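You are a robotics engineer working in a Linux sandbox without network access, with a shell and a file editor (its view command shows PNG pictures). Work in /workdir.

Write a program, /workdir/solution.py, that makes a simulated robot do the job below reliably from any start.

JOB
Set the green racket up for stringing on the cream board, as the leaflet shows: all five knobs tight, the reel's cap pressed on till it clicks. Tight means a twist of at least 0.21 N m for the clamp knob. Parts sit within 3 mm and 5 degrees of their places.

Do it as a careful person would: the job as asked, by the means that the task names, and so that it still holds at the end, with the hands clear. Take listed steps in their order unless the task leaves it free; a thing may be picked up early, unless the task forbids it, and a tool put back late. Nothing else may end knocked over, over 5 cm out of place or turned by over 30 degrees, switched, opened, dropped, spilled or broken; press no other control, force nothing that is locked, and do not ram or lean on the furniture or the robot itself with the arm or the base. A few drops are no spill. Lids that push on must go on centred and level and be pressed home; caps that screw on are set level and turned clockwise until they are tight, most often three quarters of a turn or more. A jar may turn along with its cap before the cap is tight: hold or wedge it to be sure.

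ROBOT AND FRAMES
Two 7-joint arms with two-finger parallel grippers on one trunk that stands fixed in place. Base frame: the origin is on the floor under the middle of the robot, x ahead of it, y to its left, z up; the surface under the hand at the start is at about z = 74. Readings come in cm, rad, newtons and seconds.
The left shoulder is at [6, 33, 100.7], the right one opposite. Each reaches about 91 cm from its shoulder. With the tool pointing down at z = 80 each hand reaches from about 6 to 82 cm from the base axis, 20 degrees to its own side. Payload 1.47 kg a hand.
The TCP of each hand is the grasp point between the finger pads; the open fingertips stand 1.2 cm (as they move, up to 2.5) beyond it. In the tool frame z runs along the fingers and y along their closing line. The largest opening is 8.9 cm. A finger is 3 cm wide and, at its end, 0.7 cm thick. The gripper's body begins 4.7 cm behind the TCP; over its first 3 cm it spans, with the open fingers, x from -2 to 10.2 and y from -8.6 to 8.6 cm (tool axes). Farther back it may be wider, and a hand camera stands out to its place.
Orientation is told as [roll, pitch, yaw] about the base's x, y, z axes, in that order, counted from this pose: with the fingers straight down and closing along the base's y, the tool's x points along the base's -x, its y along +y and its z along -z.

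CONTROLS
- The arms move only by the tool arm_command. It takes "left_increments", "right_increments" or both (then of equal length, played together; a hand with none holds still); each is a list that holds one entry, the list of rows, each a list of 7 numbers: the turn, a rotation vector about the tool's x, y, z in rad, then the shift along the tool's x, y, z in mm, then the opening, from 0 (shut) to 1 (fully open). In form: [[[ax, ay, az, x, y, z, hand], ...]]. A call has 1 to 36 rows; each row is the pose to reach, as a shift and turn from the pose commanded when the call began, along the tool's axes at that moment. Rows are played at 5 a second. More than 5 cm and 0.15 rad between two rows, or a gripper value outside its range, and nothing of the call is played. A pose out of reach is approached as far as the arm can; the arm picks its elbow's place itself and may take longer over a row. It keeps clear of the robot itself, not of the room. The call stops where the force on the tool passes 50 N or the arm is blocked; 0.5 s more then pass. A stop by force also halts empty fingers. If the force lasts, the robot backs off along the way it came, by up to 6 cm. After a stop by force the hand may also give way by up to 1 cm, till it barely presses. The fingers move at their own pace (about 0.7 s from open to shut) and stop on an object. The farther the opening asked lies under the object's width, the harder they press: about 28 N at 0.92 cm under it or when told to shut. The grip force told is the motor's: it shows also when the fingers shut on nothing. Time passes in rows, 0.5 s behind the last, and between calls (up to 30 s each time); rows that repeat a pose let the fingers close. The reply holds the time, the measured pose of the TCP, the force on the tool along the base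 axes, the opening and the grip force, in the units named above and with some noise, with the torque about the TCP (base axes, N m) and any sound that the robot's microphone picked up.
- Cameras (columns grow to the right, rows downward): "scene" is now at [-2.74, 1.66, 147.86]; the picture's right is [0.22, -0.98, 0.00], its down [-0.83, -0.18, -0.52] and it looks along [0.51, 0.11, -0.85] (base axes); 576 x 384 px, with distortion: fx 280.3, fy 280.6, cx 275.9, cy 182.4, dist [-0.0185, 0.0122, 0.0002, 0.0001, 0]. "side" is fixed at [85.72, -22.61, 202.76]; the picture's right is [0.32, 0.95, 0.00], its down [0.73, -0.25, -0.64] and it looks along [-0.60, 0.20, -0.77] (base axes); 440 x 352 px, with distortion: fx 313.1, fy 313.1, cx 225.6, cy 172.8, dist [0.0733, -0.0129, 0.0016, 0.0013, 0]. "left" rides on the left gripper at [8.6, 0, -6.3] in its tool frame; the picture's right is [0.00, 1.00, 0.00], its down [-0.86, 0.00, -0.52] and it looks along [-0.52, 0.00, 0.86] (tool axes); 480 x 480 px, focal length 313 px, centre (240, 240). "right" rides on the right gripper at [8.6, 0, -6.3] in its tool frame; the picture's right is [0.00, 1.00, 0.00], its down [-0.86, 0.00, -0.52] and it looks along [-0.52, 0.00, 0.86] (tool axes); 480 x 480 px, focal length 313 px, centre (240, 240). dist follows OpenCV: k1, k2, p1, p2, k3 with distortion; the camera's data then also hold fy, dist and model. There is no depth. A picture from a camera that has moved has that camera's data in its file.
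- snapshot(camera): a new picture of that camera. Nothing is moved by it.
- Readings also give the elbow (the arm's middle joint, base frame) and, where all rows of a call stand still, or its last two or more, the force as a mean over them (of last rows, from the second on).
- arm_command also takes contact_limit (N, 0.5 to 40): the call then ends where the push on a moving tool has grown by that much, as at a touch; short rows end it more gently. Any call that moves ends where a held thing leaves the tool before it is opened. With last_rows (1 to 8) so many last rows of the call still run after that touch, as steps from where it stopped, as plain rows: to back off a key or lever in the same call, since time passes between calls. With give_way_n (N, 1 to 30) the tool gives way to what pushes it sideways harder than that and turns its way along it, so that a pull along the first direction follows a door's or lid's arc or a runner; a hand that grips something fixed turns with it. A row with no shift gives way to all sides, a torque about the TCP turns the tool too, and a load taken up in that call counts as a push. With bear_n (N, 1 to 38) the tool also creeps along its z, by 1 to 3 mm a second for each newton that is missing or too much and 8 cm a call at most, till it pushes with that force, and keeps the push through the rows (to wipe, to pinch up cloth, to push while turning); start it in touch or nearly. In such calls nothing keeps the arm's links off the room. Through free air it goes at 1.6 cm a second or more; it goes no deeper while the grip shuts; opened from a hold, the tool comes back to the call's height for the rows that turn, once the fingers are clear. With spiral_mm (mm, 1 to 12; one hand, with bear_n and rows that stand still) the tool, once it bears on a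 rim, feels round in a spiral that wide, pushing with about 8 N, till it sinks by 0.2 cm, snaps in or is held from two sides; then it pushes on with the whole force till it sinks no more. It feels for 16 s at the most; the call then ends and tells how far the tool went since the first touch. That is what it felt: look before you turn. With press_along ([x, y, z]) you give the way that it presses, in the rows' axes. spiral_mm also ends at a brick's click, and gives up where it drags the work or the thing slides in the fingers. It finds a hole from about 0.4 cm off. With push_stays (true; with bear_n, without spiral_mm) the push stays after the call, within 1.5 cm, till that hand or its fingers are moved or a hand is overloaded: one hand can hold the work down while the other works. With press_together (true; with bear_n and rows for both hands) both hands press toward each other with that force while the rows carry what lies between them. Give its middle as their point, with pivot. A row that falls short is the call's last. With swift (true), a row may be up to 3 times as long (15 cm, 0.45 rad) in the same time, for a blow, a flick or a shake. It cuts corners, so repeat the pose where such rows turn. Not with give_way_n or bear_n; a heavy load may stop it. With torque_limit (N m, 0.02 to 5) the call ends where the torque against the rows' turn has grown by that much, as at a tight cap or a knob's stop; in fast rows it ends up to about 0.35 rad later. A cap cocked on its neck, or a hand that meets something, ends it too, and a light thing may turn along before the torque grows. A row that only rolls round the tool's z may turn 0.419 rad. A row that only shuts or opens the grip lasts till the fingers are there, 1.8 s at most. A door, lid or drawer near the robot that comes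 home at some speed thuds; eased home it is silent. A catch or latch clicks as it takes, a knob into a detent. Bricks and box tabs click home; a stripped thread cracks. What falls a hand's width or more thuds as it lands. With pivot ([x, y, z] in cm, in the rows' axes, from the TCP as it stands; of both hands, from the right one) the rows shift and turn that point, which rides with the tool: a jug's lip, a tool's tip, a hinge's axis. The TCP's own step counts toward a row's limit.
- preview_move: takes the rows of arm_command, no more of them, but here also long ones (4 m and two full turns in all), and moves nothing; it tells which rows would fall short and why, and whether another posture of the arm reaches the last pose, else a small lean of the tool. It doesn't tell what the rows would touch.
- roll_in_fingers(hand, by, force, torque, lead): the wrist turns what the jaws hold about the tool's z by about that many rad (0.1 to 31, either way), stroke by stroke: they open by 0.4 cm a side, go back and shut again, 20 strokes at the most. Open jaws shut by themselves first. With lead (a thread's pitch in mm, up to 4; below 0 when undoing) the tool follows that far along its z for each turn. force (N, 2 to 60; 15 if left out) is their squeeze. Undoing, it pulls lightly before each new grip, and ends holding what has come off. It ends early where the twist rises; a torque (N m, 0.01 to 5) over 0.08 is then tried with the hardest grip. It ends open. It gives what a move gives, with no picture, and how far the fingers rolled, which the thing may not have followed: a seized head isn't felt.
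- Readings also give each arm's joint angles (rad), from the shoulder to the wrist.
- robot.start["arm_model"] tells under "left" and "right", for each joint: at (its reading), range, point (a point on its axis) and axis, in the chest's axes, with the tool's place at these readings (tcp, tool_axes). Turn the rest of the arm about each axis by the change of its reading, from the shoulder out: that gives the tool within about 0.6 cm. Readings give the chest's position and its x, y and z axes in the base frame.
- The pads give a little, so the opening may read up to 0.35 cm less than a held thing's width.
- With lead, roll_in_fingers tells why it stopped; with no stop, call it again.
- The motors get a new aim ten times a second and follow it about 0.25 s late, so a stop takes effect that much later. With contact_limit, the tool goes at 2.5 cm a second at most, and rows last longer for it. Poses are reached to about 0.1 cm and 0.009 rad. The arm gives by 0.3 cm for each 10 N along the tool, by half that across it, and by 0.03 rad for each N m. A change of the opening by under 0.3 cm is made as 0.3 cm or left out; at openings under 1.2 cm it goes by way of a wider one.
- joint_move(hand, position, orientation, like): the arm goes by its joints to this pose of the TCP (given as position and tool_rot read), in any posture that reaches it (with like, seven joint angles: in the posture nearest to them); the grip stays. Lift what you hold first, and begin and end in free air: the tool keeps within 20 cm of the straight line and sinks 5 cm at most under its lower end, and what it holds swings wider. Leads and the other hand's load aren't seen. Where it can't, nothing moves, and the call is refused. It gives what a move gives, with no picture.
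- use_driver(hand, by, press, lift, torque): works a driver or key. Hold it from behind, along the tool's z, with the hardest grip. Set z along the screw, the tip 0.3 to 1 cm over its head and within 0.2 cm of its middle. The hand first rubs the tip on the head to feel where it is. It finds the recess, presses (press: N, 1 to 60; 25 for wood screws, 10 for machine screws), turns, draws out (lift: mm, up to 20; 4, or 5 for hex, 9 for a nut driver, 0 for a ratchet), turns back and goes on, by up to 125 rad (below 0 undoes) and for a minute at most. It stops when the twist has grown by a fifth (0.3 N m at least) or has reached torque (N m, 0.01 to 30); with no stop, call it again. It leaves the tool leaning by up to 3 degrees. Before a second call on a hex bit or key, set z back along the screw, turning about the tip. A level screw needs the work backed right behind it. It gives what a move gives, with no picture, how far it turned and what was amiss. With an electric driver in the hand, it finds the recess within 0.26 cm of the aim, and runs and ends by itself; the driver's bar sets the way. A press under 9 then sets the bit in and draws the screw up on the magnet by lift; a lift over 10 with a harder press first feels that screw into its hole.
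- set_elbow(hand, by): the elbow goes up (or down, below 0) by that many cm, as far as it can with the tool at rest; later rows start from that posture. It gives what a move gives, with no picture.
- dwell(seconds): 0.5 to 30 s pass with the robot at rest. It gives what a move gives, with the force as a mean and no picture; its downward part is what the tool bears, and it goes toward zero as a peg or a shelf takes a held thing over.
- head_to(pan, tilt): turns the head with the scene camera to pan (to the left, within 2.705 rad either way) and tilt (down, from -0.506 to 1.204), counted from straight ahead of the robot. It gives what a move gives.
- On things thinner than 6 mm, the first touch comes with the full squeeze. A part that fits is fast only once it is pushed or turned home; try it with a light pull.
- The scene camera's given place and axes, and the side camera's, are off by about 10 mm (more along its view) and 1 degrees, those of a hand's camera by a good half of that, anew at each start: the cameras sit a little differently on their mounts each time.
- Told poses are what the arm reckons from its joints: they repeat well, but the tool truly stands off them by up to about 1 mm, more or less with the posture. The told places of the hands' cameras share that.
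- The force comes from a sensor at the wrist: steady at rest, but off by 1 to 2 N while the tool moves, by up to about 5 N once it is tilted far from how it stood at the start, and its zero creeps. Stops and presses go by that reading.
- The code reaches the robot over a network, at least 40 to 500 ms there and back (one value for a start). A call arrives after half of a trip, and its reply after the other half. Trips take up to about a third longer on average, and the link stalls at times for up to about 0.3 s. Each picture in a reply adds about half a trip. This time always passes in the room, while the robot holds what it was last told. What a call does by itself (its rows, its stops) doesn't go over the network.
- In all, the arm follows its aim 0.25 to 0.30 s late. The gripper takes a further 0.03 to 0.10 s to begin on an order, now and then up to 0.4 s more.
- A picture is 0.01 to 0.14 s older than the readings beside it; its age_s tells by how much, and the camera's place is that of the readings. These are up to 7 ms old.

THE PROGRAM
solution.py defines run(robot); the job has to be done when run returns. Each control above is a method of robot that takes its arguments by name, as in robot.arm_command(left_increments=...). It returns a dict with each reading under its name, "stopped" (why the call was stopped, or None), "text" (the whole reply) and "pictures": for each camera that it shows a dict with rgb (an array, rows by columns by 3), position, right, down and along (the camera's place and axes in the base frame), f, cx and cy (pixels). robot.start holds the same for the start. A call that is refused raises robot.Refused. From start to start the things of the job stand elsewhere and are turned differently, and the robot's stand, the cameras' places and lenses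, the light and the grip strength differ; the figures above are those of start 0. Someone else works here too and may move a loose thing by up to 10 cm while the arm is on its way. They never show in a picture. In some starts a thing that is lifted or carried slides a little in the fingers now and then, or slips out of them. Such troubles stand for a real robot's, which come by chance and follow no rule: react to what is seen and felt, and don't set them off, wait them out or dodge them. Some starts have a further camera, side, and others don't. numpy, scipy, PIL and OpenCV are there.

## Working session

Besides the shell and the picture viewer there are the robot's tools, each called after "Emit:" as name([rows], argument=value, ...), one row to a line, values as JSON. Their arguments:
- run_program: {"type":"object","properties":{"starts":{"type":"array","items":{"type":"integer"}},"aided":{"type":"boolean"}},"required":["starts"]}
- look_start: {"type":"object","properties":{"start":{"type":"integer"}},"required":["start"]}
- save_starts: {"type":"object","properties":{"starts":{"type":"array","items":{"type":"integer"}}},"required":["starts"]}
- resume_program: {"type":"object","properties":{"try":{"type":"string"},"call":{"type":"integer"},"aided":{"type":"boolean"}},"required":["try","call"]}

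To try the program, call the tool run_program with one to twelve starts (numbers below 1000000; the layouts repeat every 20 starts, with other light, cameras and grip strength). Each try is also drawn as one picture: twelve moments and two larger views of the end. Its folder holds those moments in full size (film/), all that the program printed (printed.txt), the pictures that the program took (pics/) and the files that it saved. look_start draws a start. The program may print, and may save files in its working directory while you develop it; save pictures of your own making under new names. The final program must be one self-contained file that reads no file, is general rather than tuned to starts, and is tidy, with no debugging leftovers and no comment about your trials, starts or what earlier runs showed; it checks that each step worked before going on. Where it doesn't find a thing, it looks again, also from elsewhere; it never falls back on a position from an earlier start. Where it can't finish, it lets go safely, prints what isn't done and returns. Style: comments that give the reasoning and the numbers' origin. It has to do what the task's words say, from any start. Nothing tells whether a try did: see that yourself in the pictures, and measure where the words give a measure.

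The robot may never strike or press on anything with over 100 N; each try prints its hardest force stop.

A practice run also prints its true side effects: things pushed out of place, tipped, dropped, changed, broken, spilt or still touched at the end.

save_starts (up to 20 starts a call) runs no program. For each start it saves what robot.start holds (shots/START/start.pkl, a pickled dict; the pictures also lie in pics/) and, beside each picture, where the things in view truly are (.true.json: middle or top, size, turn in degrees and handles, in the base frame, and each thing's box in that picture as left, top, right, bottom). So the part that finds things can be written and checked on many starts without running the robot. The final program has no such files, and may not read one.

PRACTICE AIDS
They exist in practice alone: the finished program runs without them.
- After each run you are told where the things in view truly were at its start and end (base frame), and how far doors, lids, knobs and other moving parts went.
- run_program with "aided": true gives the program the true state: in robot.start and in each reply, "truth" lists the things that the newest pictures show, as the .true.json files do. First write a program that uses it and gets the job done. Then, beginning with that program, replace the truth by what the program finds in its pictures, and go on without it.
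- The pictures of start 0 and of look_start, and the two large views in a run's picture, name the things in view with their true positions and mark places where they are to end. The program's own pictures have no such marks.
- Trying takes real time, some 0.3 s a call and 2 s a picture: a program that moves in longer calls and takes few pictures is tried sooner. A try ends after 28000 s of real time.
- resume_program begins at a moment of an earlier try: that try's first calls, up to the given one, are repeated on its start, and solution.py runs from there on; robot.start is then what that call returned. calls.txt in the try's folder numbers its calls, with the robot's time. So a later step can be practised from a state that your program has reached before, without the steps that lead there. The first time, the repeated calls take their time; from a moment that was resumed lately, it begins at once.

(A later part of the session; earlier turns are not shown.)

```bash
cd /workdir && cat src/90_job.py dev_log.py ed.py dl.py build.py
```

```text
# --------------------------------------------------------------------------------- the job

CLAMP = (0.0, CLAMP_STUD[1])    # the middle between the two studs of the saddle and the bar
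# The leaflet's steps: each part with its studs, and the height of its underside over the board.
STEPS = [(POST, HEAD_STUDS, 0.0), (SADDLE, [CLAMP], 0.0), (RACKET, [(0.0, 0.0)], 4.0), (BAR, [CLAMP], 4.4),
         (PAD, HEAD_STUDS, 4.6), (KNOB, HEAD_STUDS + [CLAMP_STUD], 5.6),
         (REEL, [SPINDLE], 0.0), (RING, [SPINDLE], 3.0), (CAP, [SPINDLE], 4.05)]
# Where to look, in the board's frame: past both its ends first, where the parts are laid out.
LOOKOUTS = (6, 50), (-1, -34), (16, 30), (0, 10), (14, -20), (2, 68), (0, -52)


class Job(Hands):
    def __init__(self, robot):
        super().__init__(robot)
        self.random = np.random.default_rng(0)
        self.to_do = [(shape, shift(*stud, height)) for shape, studs, height in STEPS for stud in studs]
        self.plan = None        # of the move that is being made

    def persist(self, step, tries, recover):
        """Repeats a step till it works. The step is told how often it has failed."""
        for failures in range(tries):
            self.plan = None
            try:
                return step(failures)
            except Trouble as trouble:
                if failures == tries - 1:
                    raise
                print(f"Trying again, since {trouble}.")
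            with contextlib.suppress(Trouble):      # whatever is amiss then comes up in the next try
                recover()
        return None

    def luck(self, failures):
        return lambda count: np.clip(failures, 0, 3) * 0.5 * self.random.random(count)

    def cheapest(self, plans):
        """A change of arms takes time, and so do short strokes on a knob."""
        return min(filter(None, plans), default=None, key=lambda plan: (
            plan.cost + 0.7 * (plan.arm in self.parked) - 0.25 * plan.sweep * (plan.part.shape is KNOB)))

    def get_bearings(self):
        """Finds the board, calibrates each camera on it, and looks at that arm's end of the table."""
        self.find_board()
        for arm, lookout in zip(self.arms, LOOKOUTS):
            views = self.persist(lambda _, arm=arm: self.calibrate(arm), 3, self.find_board)
            views += self.survey(apply(self.bench.board, (*lookout, 0)), 24)
        self.note_racket(views, self.bench.floor + 3.15)
        if self.bench.racket is None:
            self.seek_racket()
        self.bench.rest = self.bench.racket.pose

    def note_racket(self, views, height):
        racket = find_racket(views, height) if len(views) > 1 else None
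        self.bench.racket = racket if racket and racket.support > 0.5 else None

    def seek_racket(self, head=None):
        """Looks at the racket's head where it should be, then behind the board and on it."""
        places = apply(self.bench.board, [(20, -28, 1.05), (0, 0, 4.0), (20, -10, 1.05), (10, -15, 4.0)])
        for place in ([] if head is None else [head]) + list(places):
            for arm in self.nearest_first(place):
                self.note_racket(self.look_around(arm, place, 33, SURVEY_VIEWS), place[2])
                if self.bench.racket:
                    return
        raise Trouble("the racket was not found")

    def seek(self, shape, count):
        """Looks over one stretch of the table after the other till so many parts of a shape are known."""
        for lookout in LOOKOUTS:
            if len(self.bench.lying(shape)) < count:
                self.survey(apply(self.bench.board, (*lookout, 0)), 22)
        if len(self.bench.lying(shape)) < count:
            raise Trouble(f"a {shape.name} was not found")

    def inspect(self, part):
        """Closer pictures of a part that lies askew tell its lean more exactly."""
        if tilt(part.pose) < 0.01 or part.is_inspected:
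            return
        part.is_inspected = True
        views = self.look_around(self.nearest_first(part.centre)[0], part.centre, 21, CLOSE_VIEWS)
        if len(views) > 1:
            fit = polish(refine(part.shape, part.pose, views), views)
            if is_believable(fit, views):
                part.pose = fit.pose
                self.bench.lay_flat(part, views)

    def direct_plan(self, part, bench, seat, luck):
        # A knob has to meet its thread squarely, and only the table sets it quite level.
        if part.shape is KNOB and tilt(part.pose) > 0.01:
            return None
        room, targets = Room(bench, part), [turned_about(bench.board @ seat, part.shape)]
        return self.cheapest(plan_move(arm, part, room, targets, True, luck) for arm in self.arms)

    def relay_plan(self, part, bench, luck):
        seat = next(seat for shape, seat in self.to_do if shape is part.shape)
        return plan_relay(self.arms, part, Room(self.bench, part), bench, bench.board @ seat, luck)

    def choose(self, shape, seat, luck):
        """The plan that takes a part to the seat or, failing that, one that brings a part nearer to
        it or a neighbour out of its way. Tells whether it is the first kind."""
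        place = apply(self.bench.board, seat[:3, 3])
        shoulder = self.nearest_first(place)[0].shoulder
        parts = sorted(self.bench.lying(shape),
                       key=lambda part: (round(tilt(part.pose), 1), np.linalg.norm(part.centre - shoulder)))
        # One that has been dropped at the stud is in the way of all the others.
        parts = [part for part in parts if np.hypot(*(part.centre - place)[:2]) < 2.5] or parts
        self.inspect(parts[0])
        neighbours = [other for other in self.bench.loose
                      if other.shape is not shape and np.linalg.norm(other.centre - parts[0].centre) < 7]
        plans = itertools.chain(((self.direct_plan(part, self.bench, seat, luck), True) for part in parts),
                                ((self.relay_plan(part, self.bench, luck), False) for part in parts + neighbours))
        for plan, is_direct in plans:
            if plan:
                return plan, is_direct
        self.survey(parts[0].centre, 14)
        raise Trouble(f"no way was found to take a {shape.name}")

    def make_way(self, racket_seat, failures):
        """Moves aside the parts that would be hard to get at under the racket's handle."""
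        later = copy.copy(self.bench)
        later.racket = Part(RACKET, self.bench.board @ racket_seat)
        for part in list(self.bench.loose):
            x, y, _ = apply(inverse(later.racket.pose), part.centre)
            if np.hypot(x, max(y - RACKET.length, 0)) > 9 or y < 0:
                continue
            later.loose = self.bench.loose
            seat = next(seat for shape, seat in self.to_do if shape is part.shape)
            plan = self.direct_plan(part, later, seat, self.luck(0))
            if plan is None or plan.opening - plan.width < FITS[1][1] - 0.01:
                self.inspect(part)
                self.plan = self.relay_plan(part, later, self.luck(failures))
                if self.plan and self.take(self.plan):
                    self.set_down(self.plan.arm, self.plan.goal, self.plan.opening)

    def is_on_stud(self, part, seat, slack):
        off = (inverse(self.bench.board) @ part.pose - seat)[:3, 3]
        return np.hypot(*off[:2]) < 0.4 and abs(off[2]) < slack and tilt(part.pose) < 0.15

    def mount(self, shape, seat, failures):
        """Puts a part on its stud, by way of a free spot if need be. After a mishap one may be
        found there already; whether a knob is on its thread, only a pull can tell."""
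        for _ in range(4):
            self.seek(shape, 1)
            for part in self.bench.lying(shape):
                if shape is not KNOB and self.is_on_stud(part, seat, 0.3):
                    return self.bench.forget(part)
            self.plan, is_direct = self.choose(shape, seat, self.luck(failures))
            if not self.take(self.plan):
                if shape is KNOB and self.is_on_stud(self.plan.part, seat, 1.3):
                    return None
                raise Trouble(f"a {self.plan.part.shape.name} was stuck")
            if is_direct:
                return self.fit_on(self.plan, seat)
            self.set_down(self.plan.arm, self.plan.goal, self.plan.opening)
        raise Trouble(f"a {shape.name} could not be brought to its stud")

    def fit_on(self, plan, seat):
        """Takes the load from above the table to its seat, and leaves it there."""
        arm, shape = plan.arm, plan.part.shape
        seat = placed(inverse(self.bench.board) @ plan.goal, seat[:3, 3])
        tip = STUD_TOPS.get(tuple(seat[:2, 3]), STUD_TOPS[CLAMP_STUD]) - seat[2, 3]
        if shape is KNOB:
            self.start_thread(arm, seat, tip, plan.sweep)
            self.let_go(arm, plan.opening, 3.5)
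            return
        self.slide_on(arm, seat, tip)
        self.let_go(arm, plan.opening, max(tip, shape.height) + 1.5)
        fit = refine(shape, arm.board @ seat, [arm.picture()], firmness=(30, 30, 0.3, 1e4, 1e4, 1e4))
        if fit.support < 0.35 or gap(fit.pose, arm.board @ seat)[0] > 0.4:
            raise Trouble(f"a {shape.name} was not seen on its seat")

    def tighten(self, knob, failures):
        room, plans = Room(self.bench, knob), []
        for arm in self.arms:
            midway = raised(arm.board @ knob.pose, 0.2)
            plans.append(plan_strokes(arm, Part(KNOB, midway), room, self.luck(failures)))
        self.plan = self.cheapest(plans)
        if self.plan is None:
            raise Trouble("there is no room to turn a knob")
        self.screw_down(self.plan, 0.0 if failures else KNOB_FREE_TURN)

    def press_cap(self, cap):
        room = Room(self.bench, cap)
        for lean, arm in itertools.product((0, 0.1, -0.1, 0.2, -0.2), sorted(self.arms, key=self.parked.__contains__)):
            top = apply(arm.board @ cap.pose, (0, 0, CAP.height))
            for yaw in heading(top - arm.shoulder) + np.array(sorted(wrap(YAWS), key=abs)) + np.pi:
                touch = shift(*top) @ turn(z=yaw) @ turn(y=lean) @ POINTING_DOWN @ shift(z=-tip_reach(0.0))
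                if room.fits(arm, touch, (0.0,), 0.4):
                    return self.press_home(arm, touch)
        raise Trouble("there is no room to press the cap")

    def withdraw(self):
        """Frees the working hand: what it holds is put down, and it rises clear of the table."""
        for arm in set(self.arms) - self.parked:
            if self.is_holding(arm):
                with contextlib.suppress(Trouble):
                    self.put_aside(arm, self.plan)
            if self.is_holding(arm):    # there is no free spot: down it goes where it is
                arm.feel(raised(arm.pose, self.bench.floor - apply(arm.pose, self.outline(arm))[:, 2].min()), 0.4, 4.0)
            self.load = None
            if self.plan and arm is self.plan.arm:
                arm.set_fingers(max(self.plan.opening, min(arm.width + 0.3, FULL_OPENING)))
            arm.line(self.aloft(arm, arm.pose), 1.5)

    def put_aside(self, arm, plan):
        """Puts the load down on the nearest free spot, the way up that it is."""
        if self.load.shape is RACKET:
            raise Trouble("the racket is too long for any free spot")
        arm.glide(self.aloft(arm, arm.pose), 1.5, contact_limit=8.0)
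        part, room = Part(self.load.shape, self.load_pose(arm)), Room(self.bench)
        spots = sorted(self.bench.free_spots(part),
                       key=lambda spot: np.linalg.norm(spot[0] - part.centre) - 3 * min(spot[1], 6))
        lift = part.centre[2] - part.skin[:, 2].min()
        for (point, _), yaw in itertools.product(spots[:30], sorted(wrap(YAWS), key=abs)):
            goal = shift(*(point + lift * UP)) @ turn(z=yaw) @ shift(*-part.centre) @ part.pose
            if room.fits(arm, goal @ inverse(self.load.pose), (plan.opening, plan.width), 0.4):
                return self.set_down(arm, goal, plan.opening)
        raise Trouble("there is no free spot")

    def recover(self):
        """Frees the hand after a mishap, and looks where the part is now."""
        if self.plan is None:
            return
        arm, part = self.plan.arm, self.plan.part
        was_taken, where = part not in self.bench.loose, arm.pose[:3, 3]
        known = len(self.bench.lying(part.shape)) + was_taken
        self.withdraw()
        self.bench.forget(part)
        if len(self.bench.lying(part.shape)) < known:
            self.survey(where if was_taken else part.centre, 16)
            self.seek(part.shape, known)

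    def mount_racket(self, seat, failures):
        """Lays the racket between the posts' necks. They leave it 0.12 each way, so it may come to
        lie on one of them; it is then taken up again."""
        if self.bench.racket is None:
            self.seek_racket()
        racket, targets = self.bench.racket, [[self.bench.board @ seat]]
        room = Room(self.bench, racket)
        self.plan = self.cheapest(plan_move(arm, racket, room, targets, True, self.luck(failures - 1)) for arm in self.arms)
        if self.plan is None:
            self.bench.racket = None
            raise Trouble("no way was found to take the racket")
        if not self.take(self.plan):
            raise Trouble("the racket was stuck")
        self.lay_racket(self.plan.arm, self.plan.arm.board @ seat, self.plan.opening)
        self.plan = None
        misfit = np.abs(self.racket_misfit(seat)).max()
        if misfit > 0.3:
            raise Trouble(f"the racket lies {10 * misfit:.0f} mm off its seat")
        self.bench.racket = Part(RACKET, self.bench.board @ seat)

    def lay_racket(self, arm, seat, opening):
        """Carries the racket over in a straight line, so that it does not swing round."""
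        def tool(height):
            return raised(seat, height) @ inverse(self.load.pose)

        arm.glide(self.aloft(arm, tool(0)), 2.5)
        self.check_load(arm)
        arm.glide(tool(3.6), 1.5)       # the frame is then just above the studs
        self.check_load(arm)
        arm.settle(tool(3.6), 0.06, 0.003)
        if not arm.feel(tool(1.4), 0.3, 4.0):
            arm.settle(tool(1.4), 0.03, 0.0015)
            arm.feel(tool(-0.25), 0.15, 5.0)
        self.bench.racket = Part(RACKET, self.load_pose(arm))
        self.let_go(arm, opening, 4.0)

    def racket_misfit(self, seat):
        """How far the racket is from its seat at the posts and the saddle, in the board's frame."""
        head = apply(self.bench.board @ seat, (0, 5, 0))
        for arm in self.nearest_first(head):
            views = self.look_around(arm, head, 32, CLOSE_VIEWS)
            if len(views) > 1:
                racket = max((refine(RACKET, pose, views, FROM_AFAR) for pose in (self.bench.racket.pose, arm.board @ seat)),
                             key=lambda fit: fit.support)
                self.bench.racket = racket if racket.support > 0.5 else None
                break
        if self.bench.racket is None:
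            self.seek_racket(head)
        marks = np.array([(*stud, 0) for stud in HEAD_STUDS + [CLAMP]])
        return apply(inverse(arm.board @ seat) @ self.bench.racket.pose, marks) - marks

    def recover_racket(self):
        """Lets the racket down where it is, if it is still held, and looks for it anew."""
        if self.plan is None:
            return
        head = (self.load_pose(self.plan.arm) if self.load else self.plan.part.pose)[:3, 3]
        self.withdraw()
        self.bench.racket = None
        self.seek_racket(np.r_[head[:2], min(head[2], self.bench.floor + 6.1)])

    def work(self):
        self.get_bearings()
        while self.to_do:
            shape, seat = self.to_do[0]
            self.link.has_clicked = False
            if shape is RACKET:
                self.persist(functools.partial(self.make_way, seat), 5, self.recover)
                self.persist(functools.partial(self.mount_racket, seat), 8, self.recover_racket)
            else:
                self.persist(functools.partial(self.mount, shape, seat), 8, self.recover)
                part = Part(shape, seat)
                self.bench.mounted.append(part)
                if shape is KNOB:
                    self.persist(functools.partial(self.tighten, part), 4, self.withdraw)
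                if shape is CAP:
                    self.persist(lambda _, cap=part: self.press_cap(cap), 3, self.withdraw)
            del self.to_do[0]

    def clear_hands(self):
        for step in [self.withdraw] + [functools.partial(self.park, arm) for arm in self.arms]:
            try:
                step()
            except Trouble as trouble:
                print(f"While clearing the hands, {trouble}.")


def run(robot):
    job = Job(robot)
    try:
        job.work()
        job.plan = None
        print("The racket is set up for stringing.")
    except Trouble as trouble:
        left = collections.Counter(shape.name for shape, _ in job.to_do)
        print(f"Stopped, since {trouble}. Not done:", ", ".join(f"{count} x {name}" for name, count in left.items()))
    job.clear_hands()
import os, pickle, sys, time, builtins, traceback
np.set_printoptions(precision=2,suppress=True,linewidth=200)
LOG=open('log.txt','w'); G={'job':None,'views':[]}
def log(*a):
    j=G['job']; builtins.print(f"{j.link.readings['clock']:.0f}/{time.process_time():.0f}" if j else '',*a,file=LOG,flush=True)
_print=builtins.print
def print(*a):
    log('PRINT',*a)
    if not str(a[0]).startswith('Done'): _print(*a)
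def wrapm(cls,name,after=None,before=None):
    f=getattr(cls,name)
    def g(*a,**k):
        if before: before(*a,**k)
        r=f(*a,**k)
        if after: after(r,*a,**k)
        return r
    setattr(cls,name,g)
def P(p): return f"{p.shape.name}{p.centre.round(1)}t{np.degrees(tilt(p.pose)):.0f}m{p.merit:.2f}"
def hb(arm):
    j=G['job']
    return apply(inverse(arm.board),j.load_pose(arm)[:3,3]) if j.load else apply(inverse(arm.board),arm.pose[:3,3]) if arm.board is not None else ''
def st(arm): return f"{hb(arm)} F{arm.reading('ft_force')} T{arm.reading('torque')} w{arm.width}/{arm.reading('grip_force')} {(arm.link.readings['stopped'] or '')[:110]} {arm.link.readings.get('heard') or ''}"
wrapm(Crew,'__init__',lambda r,s,*a:G.update(job=s))
def pic(v,arm):
    n=len(G['views']); G['views'].append(1); pickle.dump(dict(jpg=cv2.imencode('.png',v.rgb)[1],tool=v.tool,mount=arm.mount,opening=v.opening,side=arm.side,board=arm.board,load=G['job'].load and (G['job'].load.shape.name,G['job'].load.pose)),open(f'v{n:03d}.pkl','wb')); v.n=n
wrapm(Arm,'picture',pic)
wrapm(Crew,'calibrate',lambda r,s,a:log('calibrated',a.side,len(r),a.board[:3,3],round(heading(a.board[:3,0]),4)))
wrapm(Crew,'survey',lambda r,s,m,*a:log('survey',m,[v.n for v in r],' '.join(map(P,s.bench.loose))))
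wrapm(Crew,'follow_board',lambda r,s,a:log('follow',a.board[:3,3],round(heading(a.board[:3,0]),4)))
wrapm(Job,'mount',before=lambda s,sh,seat,f:log('==',sh.name,seat[:2,3],f))
wrapm(Hands,'screw_down',before=lambda s,p,f:chosen(p,'screw'))
def chosen(plan,tag=''):
    T=plan.part.pose@plan.grip; U=plan.goal@plan.grip
    log('plan',tag,plan.arm.side,P(plan.part),f"cost{plan.cost:.1f} tilt{tilt(T@POINTING_DOWN):.2f}/{tilt(U@POINTING_DOWN):.2f} open{plan.opening:.1f} sweep{plan.sweep:.1f} tip",apply(plan.grip,(0,0,tip_reach(plan.width))),'goal',plan.goal[:3,3])
wrapm(Hands,'take',lambda r,s,p:log(' taken',st(p.arm)),lambda s,p:chosen(p))
_refine=refine
def refine(shape,pose,views,*a,**k):
    r=_refine(shape,pose,views,*a,**k); who=sys._getframe(1).f_code.co_name
    if who in('confirm','slide_on','fit_on'):
        T=views[0].tool; d=T[:3,:3].T@(r.centre-apply(pose,shape.middle))
        log('  ',who,'v',views[0].n,f'sup{r.support:.2f} d(tool)',d,'rot',T[:3,:3].T@rotation_vector(r.pose@inverse(pose)))
    return r
_cl=Hands.check_load
def cl(self,arm):
    b=self.load.pose; v=_cl(self,arm); D=self.load.pose@inverse(b)
    log('   load v',v.n,'sup%.2f'%support_at(self.load.shape,v.tool@self.load.pose,[v]),*(() if b is self.load.pose else ('SLID',apply(self.load.pose,self.load.shape.middle)-apply(b,self.load.shape.middle),rotation_vector(D))))
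    return v
Hands.check_load=cl
def dump(r,s):
    pickle.dump(dict(board=s.bench.board,rest=s.bench.rest,racket=s.bench.racket.pose,loose=[(p.shape.name,p.pose,p.merit) for p in s.bench.loose],maps=[np.packbits(m) for m in (s.bench.trays,s.bench.cloths,s.bench.bare)],arms=[(a.board,a.mount) for a in s.arms]),open('bench.pkl','wb'))
wrapm(Job,'get_bearings',dump)
_sf=Arm.set_fingers
def sf(arm,o):
    j=G['job']
    if o==0 and j.plan and j.plan.part.shape is RACKET: arm.rest(); log('   empty',st(arm))
    _sf(arm,o)
Arm.set_fingers=sf
def weigh(r,s,p):
    if p.part.shape is RACKET: p.arm.rest(); log('   weighed',st(p.arm),'grip y',apply(inverse(s.load.pose),(0,0,0)))
wrapm(Hands,'take',weigh)
def feel(r,arm,goal,*a,**k):
    if r or G['job'].load: log('   feel',r,'short',round(arm.pose[2,3]-goal[2,3],2),st(arm)[:95])
wrapm(Arm,'feel',feel)
wrapm(Arm,'bear',lambda r,arm,f,*a,**k:log('   bear',f,k,st(arm),[l for l in r['text'].split('\n') if 'spiral' in l or 'felt' in l]))
def spun(r,arm,angle,step,*a,**k):
    if abs(angle)>.04 and (r or angle<0): log(f'   spin {angle:.2f} {step}',st(arm))
wrapm(Arm,'spin',spun)
_tw=Hands.twist
def tw(arm,axis):
    r=_tw(arm,axis); G.setdefault('tw',[]).append(round(float(r),2)); return r
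Hands.twist=staticmethod(tw)
wrapm(Hands,'nip_up',lambda r,s,arm,ax:log('  nip',r,G['tw']),lambda *a:G.update(tw=[]))
wrapm(Job,'racket_misfit',lambda r,s,seat:log('misfit',r.round(2).tolist()))
wrapm(Job,'note_racket',lambda r,s,*a:log('racket',s.bench.racket and (s.bench.racket.pose[:3,3],rotation_vector(s.bench.racket.pose),round(s.bench.racket.support,2))))
_call=Link.call
def call(self,control,**k):
    try: r=_call(self,control,**k)
    except Trouble as t: log('REFUSED',t); raise
    if r.get('heard'): log('HEARD',r['heard'],control)
    if r.get('stopped') and not any(x in k for x in('contact_limit','torque_limit')): log('STOP',control,r['stopped'][:200])
    return r
Link.call=call
_run=run
def run(robot):
    try: _run(robot)
    except Exception: log(traceback.format_exc()); _print(traceback.format_exc()[-600:])
    log('end'); _print('clock',G['job'].link.readings['clock'])
def sub(f,a,b,n=1):
    import glob; f=glob.glob('/workdir/src/'+f+'*')[0]
    s=open(f).read(); assert s.count(a)>=1,(f,a); open(f,'w').write(s.replace(a,b,n))
def between(f,a,b,new):
    import glob; f=glob.glob('/workdir/src/'+f+'*')[0]
    s=open(f).read(); i=s.index(a); j=s.index(b,i) if b else len(s); open(f,'w').write(s[:i]+new+s[j:])
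from lib import *
import pickle,time,glob
np.set_printoptions(precision=2,suppress=True,linewidth=170)
TR=pickle.load(open('/workdir/truth.pkl','rb'))
def mkview(p,mount):
    v=View.__new__(View); v.rgb=p['rgb']; v.focal=313.4; v.centre=np.array([239.5,239.5]); v.tool=p['tool']; v.camera=v.tool@mount; v.opening=p["opening"]; v.fields={}; return v
def load(run):
    D=pickle.load(open(f'/workdir/runs/{run}/D.pkl','rb')); D['V']={n:mkview(p,D['mount'][p['side']]) for n,p in D['P'].items()}; return D
def show(ims,cols,sc=1):
    ims=[np.ascontiguousarray(i) for i in ims]
    if sc!=1: ims=[cv2.resize(i,None,fx=sc,fy=sc,interpolation=cv2.INTER_AREA if sc<1 else cv2.INTER_CUBIC) for i in ims]
    while len(ims)%cols: ims.append(ims[0]*0)
    cv2.imwrite('/workdir/v/a.png',np.vstack([np.hstack(ims[i:i+cols]) for i in range(0,len(ims),cols)])[...,::-1])
def grey(a,k=1): return np.repeat(np.clip(a*k*255,0,255).astype(np.uint8)[...,None],3,2)
def crop(v,p,half,size=240,pts=None,up=True):
    p=np.array(p,float); c=v.project(p); k=half*v.focal/((p-v.eye)@v.camera[:3,2]); s=size/(2*k)
    M=np.array([[s,0,size/2-s*c[0]],[0,s,size/2-s*c[1]]]); im=cv2.warpAffine(v.rgb,M,(size,size),flags=cv2.INTER_CUBIC)
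    if up is not True: im=(255*(im/255.)**up).astype(np.uint8)
    if pts is not None:
        for u in v.project(pts)@M[:,:2].T+M[:,2]: cv2.circle(im,(int(u[0]*4),int(u[1]*4)),3,(255,0,255),-1,cv2.LINE_AA,2)
    return im[::-1,::-1]
def V(run,n):
    d=pickle.load(open(f'/workdir/runs/{run}/v{n:03d}.pkl','rb')); d['rgb']=cv2.imdecode(d['jpg'],1); v=mkview(d,d['mount']); v.d=d; return v
import glob,sys
# build.py [dev files...]: concatenates src/ (and development add-ons) into solution.py
s=''.join(open(f).read() for f in sorted(glob.glob('src/*.py')))
open('lib.py','w').write(s)
for f in sys.argv[1:]: s+='\n\n'+open(f).read()
open('solution.py','w').write(s); compile(s,'solution.py','exec')
```

```bash
cd /workdir && cat mock.py; cat dev_ins.py | head -80
```

```text
# kinematic mock: runs the whole job's planning on a saved bench
import lib,sys,pickle,time,types
from lib import *
np.set_printoptions(precision=1,suppress=True,linewidth=170)
class Refused(Exception): pass
def caller():
    f=sys._getframe(1)
    while not f.f_code.co_qualname.startswith(('Hands','Job','Crew')): f=f.f_back
    return f.f_code.co_name
class Robot:
    Refused=Refused
    def __init__(s,n):
        s.start=pickle.load(open(f'shots/{n}/start.pkl','rb')); s.r={k:v for k,v in s.start.items() if k not in('pictures',)}; s.r['stopped']=None; s.t=0; s.turned=0
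    def put(s,arm,T,q=None,strict=False):
        if q is None:
            q=arm.posture(T,-0.5)
            if q is None: s.notes.append(f'unreachable row {T[:3,3]} {caller()}'); q=arm.joints
        h=arm.side; s.r=dict(s.r); s.r[h+'_position']=T[:3,3]; s.r[h+'_tool_rot']=Rotation.from_matrix((T@POINTING_DOWN)[:3,:3]).as_euler('xyz'); s.r[h+'_joint angles']=q
    def arm_command(s,left_increments=None,right_increments=None,pivot=(0,0,0),**k):
        arm=s.job.arms[left_increments is None]; rows=(left_increments or right_increments)[0]; T0=arm.pose; j=s.job
        assert 1<=len(rows)<=36,len(rows)
        Ts=[T0]+[T0@shift(*pivot)@shift(*np.array(r[3:6])/10)@turn(*r[:3])@shift(*-np.array(pivot)) for r in rows]
        for a,b in zip(Ts,Ts[1:]):
            d,an=gap(a,b); roll=np.allclose(rotation_vector(inverse(a)@b)[:2],0,atol=1e-6) and d<1e-6
            assert d<=5 and an<=(0.419 if roll else 0.15),(d,an)
        s.t+=len(rows)*.2+1; stopped=None; T=Ts[-1]; who=caller()
        if 'contact_limit' in k:
            s.t+=gap(T0,T)[0]/2.5
            back={'slide_on':.5,'set_down':.6,'press_home':.6}.get(who)
            if back: T=raised(T,back); stopped='touch'
            if who=='start_thread': T=T0; stopped='touch'; s.turned=0
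        if 'torque_limit' in k:
            s.turned+=abs(np.linalg.norm(rows[-1][:3]))
            if s.turned>34: stopped='torque'; s.tw=0
        for Ti in Ts[3:-1:3]: s.put(arm,Ti)
        s.put(arm,T); o=rows[-1][6]*8.9
        s.r[arm.side+'_grip_width']=o if o>0 or not j.plan else j.plan.width
        s.r['stopped']=stopped; s.r['heard']='snap' if k.get('bear_n',0)>15 else None
        return s.r
    def joint_move(s,hand,position,orientation,like):
        arm=s.job.arms[hand=='right']; T=shift(*position); T[:3,:3]=Rotation.from_euler('xyz',orientation).as_matrix()
        s.t+=1+abs(np.array(like)-arm.joints).max()*1.2; s.put(arm,T@POINTING_DOWN,np.array(like)); s.r['stopped']=None; return s.r
    def dwell(s,seconds): s.t+=seconds+.3; return s.r
lib.print=lambda *a:None
Arm.picture=lambda a:None
lib.refine=lambda sh,p,*a,**k:Part(sh,p); lib.polish=lambda p,v:p; lib.is_believable=lambda *a:False
Hands.check_load=lambda *a:None
def mis(self,seat):
    v=self.look_around(self.nearest_first(self.bench.board[:3,3])[0],apply(self.bench.board@seat,(0,5,0)),32,CLOSE_VIEWS); assert len(v)>1; return 0
Job.racket_misfit=mis
Crew.survey=lambda *a:[]
def tw(arm,axis): r=arm.link.robot; r.tw+=.08; return r.tw
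Hands.twist=staticmethod(tw)
SH={s.name:s for s in SHAPES}
def setup(n,path=None):
    r=Robot(n%20); r.notes=[]; j=r.job=Job(r); D=pickle.load(open(path or f'benches/{n}.pkl','rb')); b=j.bench
    b.board,b.rest,b.racket=D['board'],D['rest'],Part(RACKET,D['racket']); b.loose=[Part(SH[a],p) for a,p,m in D['loose']]
    b.trays,b.cloths,b.bare=[np.unpackbits(m)[:b.trays.size].reshape(b.trays.shape)>0 for m in D['maps']]
    for a,(B,M) in zip(j.arms,D['arms']): a.board,a.mount=B,M
    j.get_bearings=lambda:None
    return r,j
_take,_screw,_det=Hands.take,Hands.screw_down,Crew.detour
def note(s,p,tag=''):
    T=p.part.pose@p.grip; U=p.goal@p.grip; direct=any(np.hypot(*(p.goal-s.bench.board@seat)[:2,3])<.3 for _,seat in s.to_do)
    s.link.robot.notes.append(f"{tag or p.part.shape.name[:2]}{'' if direct else '>'}{p.arm.side[0].upper()}{p.cost:.1f}"+(f'/{p.sweep:.1f}' if tag else '' if tilt(p.goal)<.01 else f't{tilt(p.goal):.1f}'))
Hands.take=lambda s,p:(note(s,p),_take(s,p))[1]
Hands.screw_down=lambda s,p,f:(note(s,p,'S'),_screw(s,p,f))[1]
def det(s,*a):
    r=_det(s,*a)
    if r: s.link.robot.notes.append('~')
    return r
Crew.detour=det
if __name__=='__main__':
  for n in map(int,sys.argv[1:]):
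    r,j=setup(n); t0=time.process_time()
    try: j.work(); j.plan=None
    except Trouble as t: r.notes.append(f'STOP {t}')
    j.clear_hands()
    print(n,f'{r.t:.0f}s cpu{time.process_time()-t0:.0f}',' '.join(dict.fromkeys(x for x in r.notes if len(x)>14)),'|',' '.join(x for x in r.notes if len(x)<=14),flush=True)
def truth(j,name,near=None):
    r=j.link.robot.snapshot(camera='scene'); T=[t for t in r.get('truth',[]) if name in t['name']]
    if near is not None: T=sorted(T,key=lambda t:np.linalg.norm(np.array(t['centre'][:2])-near[:2]))
    return T and (T[0]['centre'],T[0]['yaw'],T[0]['tilt'])
Arm.feel=Arm.feel
def trials(j,shape,seat,n,rng):
    j.seek(shape,1)
    for f in range(5):
        try:
            j.plan,direct=j.choose(shape,seat,j.luck(f)); j.take(j.plan)
            if direct: break
            j.set_down(j.plan.arm,j.plan.goal,j.plan.opening)
        except Trouble as t: log('T',t); j.recover()
    plan=j.plan; arm=plan.arm; seat=placed(inverse(j.bench.board)@plan.goal,seat[:3,3]); tip=6.5-seat[2,3]
    tool=lambda h,o=(0,0):arm.board@shift(*o,0)@raised(seat,h)@inverse(j.load.pose)
    where=lambda:apply(inverse(arm.board),j.load_pose(arm)[:3,3])-seat[:3,3]
    def note(tag,t0=[0]):
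        c=j.link.readings['clock']; log(f'X {shape.name} {tag:8s}',where(),'F',arm.reading('ft_force'),'w',arm.width,f'{c-t0[0]:.0f}s',(j.link.readings['stopped'] or '')[30:70]); t0[0]=c
    j.bring(arm,arm.board@seat,tip+1.8)
    S=[('plain',lambda:arm.bear(10.,5)),('give',lambda:arm.bear(8.,10,give_way_n=1.5)),
       ('twist',lambda:arm.spin(-.35,.1,j.load_pose(arm)[:3,3],bear_n=6.)),('spiral1',lambda:arm.bear(8.,3,spiral_mm=1.5))]
    k=0
    for i in range(n):
        r=(0,.08,.14,.2,.27,.35)[i%6]; a=rng.uniform(0,6.28); o=r*np.cos(a),r*np.sin(a)
        arm.settle(tool(tip+.45,o)); log(f'X --- offset {r} {np.round(o,2)}'); note('start')
        if shape is KNOB:
            arm.feel(tool(tip-.9,o),.25); note('feel')
            if i%2: arm.bear(6.,8,give_way_n=1.5); note('give')
            arm.spin(-2.,.13,j.load_pose(arm)[:3,3],bear_n=4.); note('spin')
            down=arm.pose; st_=arm.feel(raised(down,.7),.1,4.); note('pull%d'%st_)
            if st_:
                if i==n-1: break
                arm.line(down); arm.spin(2.0,.13,j.load_pose(arm)[:3,3]); note('undo')
                for _ in range(4):
                    if not arm.feel(raised(arm.pose,.7),.1,3.): break
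                    arm.spin(.5,.13,j.load_pose(arm)[:3,3]); note('undo+')
                else: log('X stuck'); break
        else:
            arm.feel(tool(-.5,o),.25); note('feel')
            if where()[2]>.3:
                k+=1
                for name,f in (S[k%4:]+S[:k%4]):
                    f(); note(name)
                    if where()[2]<.3: break
                else: arm.bear(8.,3,spiral_mm=4.); note('spiral4')
        if arm.feel(raised(arm.pose,tip+1.8-where()[2]),.4,8.): note('STUCK'); arm.line(raised(arm.pose,tip+1.8-where()[2]),1.)
        arm.glide(tool(tip+1.8)); j.check_load(arm)
        if i%3==2: log('X board',truth(j,'stringing board'))
    else:
        return j.fit_on(plan,seat)
    left=j.load_pose(arm); j.let_go(arm,plan.opening,3.); return Part(shape,placed(seat,(*apply(inverse(arm.board),left[:3,3])[:2],seat[2,3])))
def nip(self,arm,axis):
    idle=np.mean([self.twist(arm,axis) for _ in range(3)]); y0=heading(arm.pose[:3,1]); log('X open',truth(self,'clamp knob',axis)); arm.set_fingers(0.)
    for step in range(34):
        arm.spin(-.035,.1,axis); mv=arm.reading('torque')[2]-idle
        log('X nip',step,round(np.degrees(wrap(heading(arm.pose[:3,1])-y0)),1),round(mv,2),[round(float(self.twist(arm,axis)-idle),2) for _ in range(2)],arm.width,arm.reading('ft_force'),truth(self,'clamp knob',axis))
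    return True
Hands.nip_up=nip
def run(robot):
    j=Job(robot); rng=np.random.default_rng(1)
    try:
        j.get_bearings(); log('X board',truth(j,'stringing board'))
        for shape,h,n in((POST,0,18),(PAD,4.6,18),(KNOB,5.6,11)):
            part=trials(j,shape,shift(*HEAD_STUDS[3],h),n,rng); j.bench.mounted.append(part)
        j.tighten(part,0)
    except Exception: log(traceback.format_exc()); _print(traceback.format_exc()[-600:])
```

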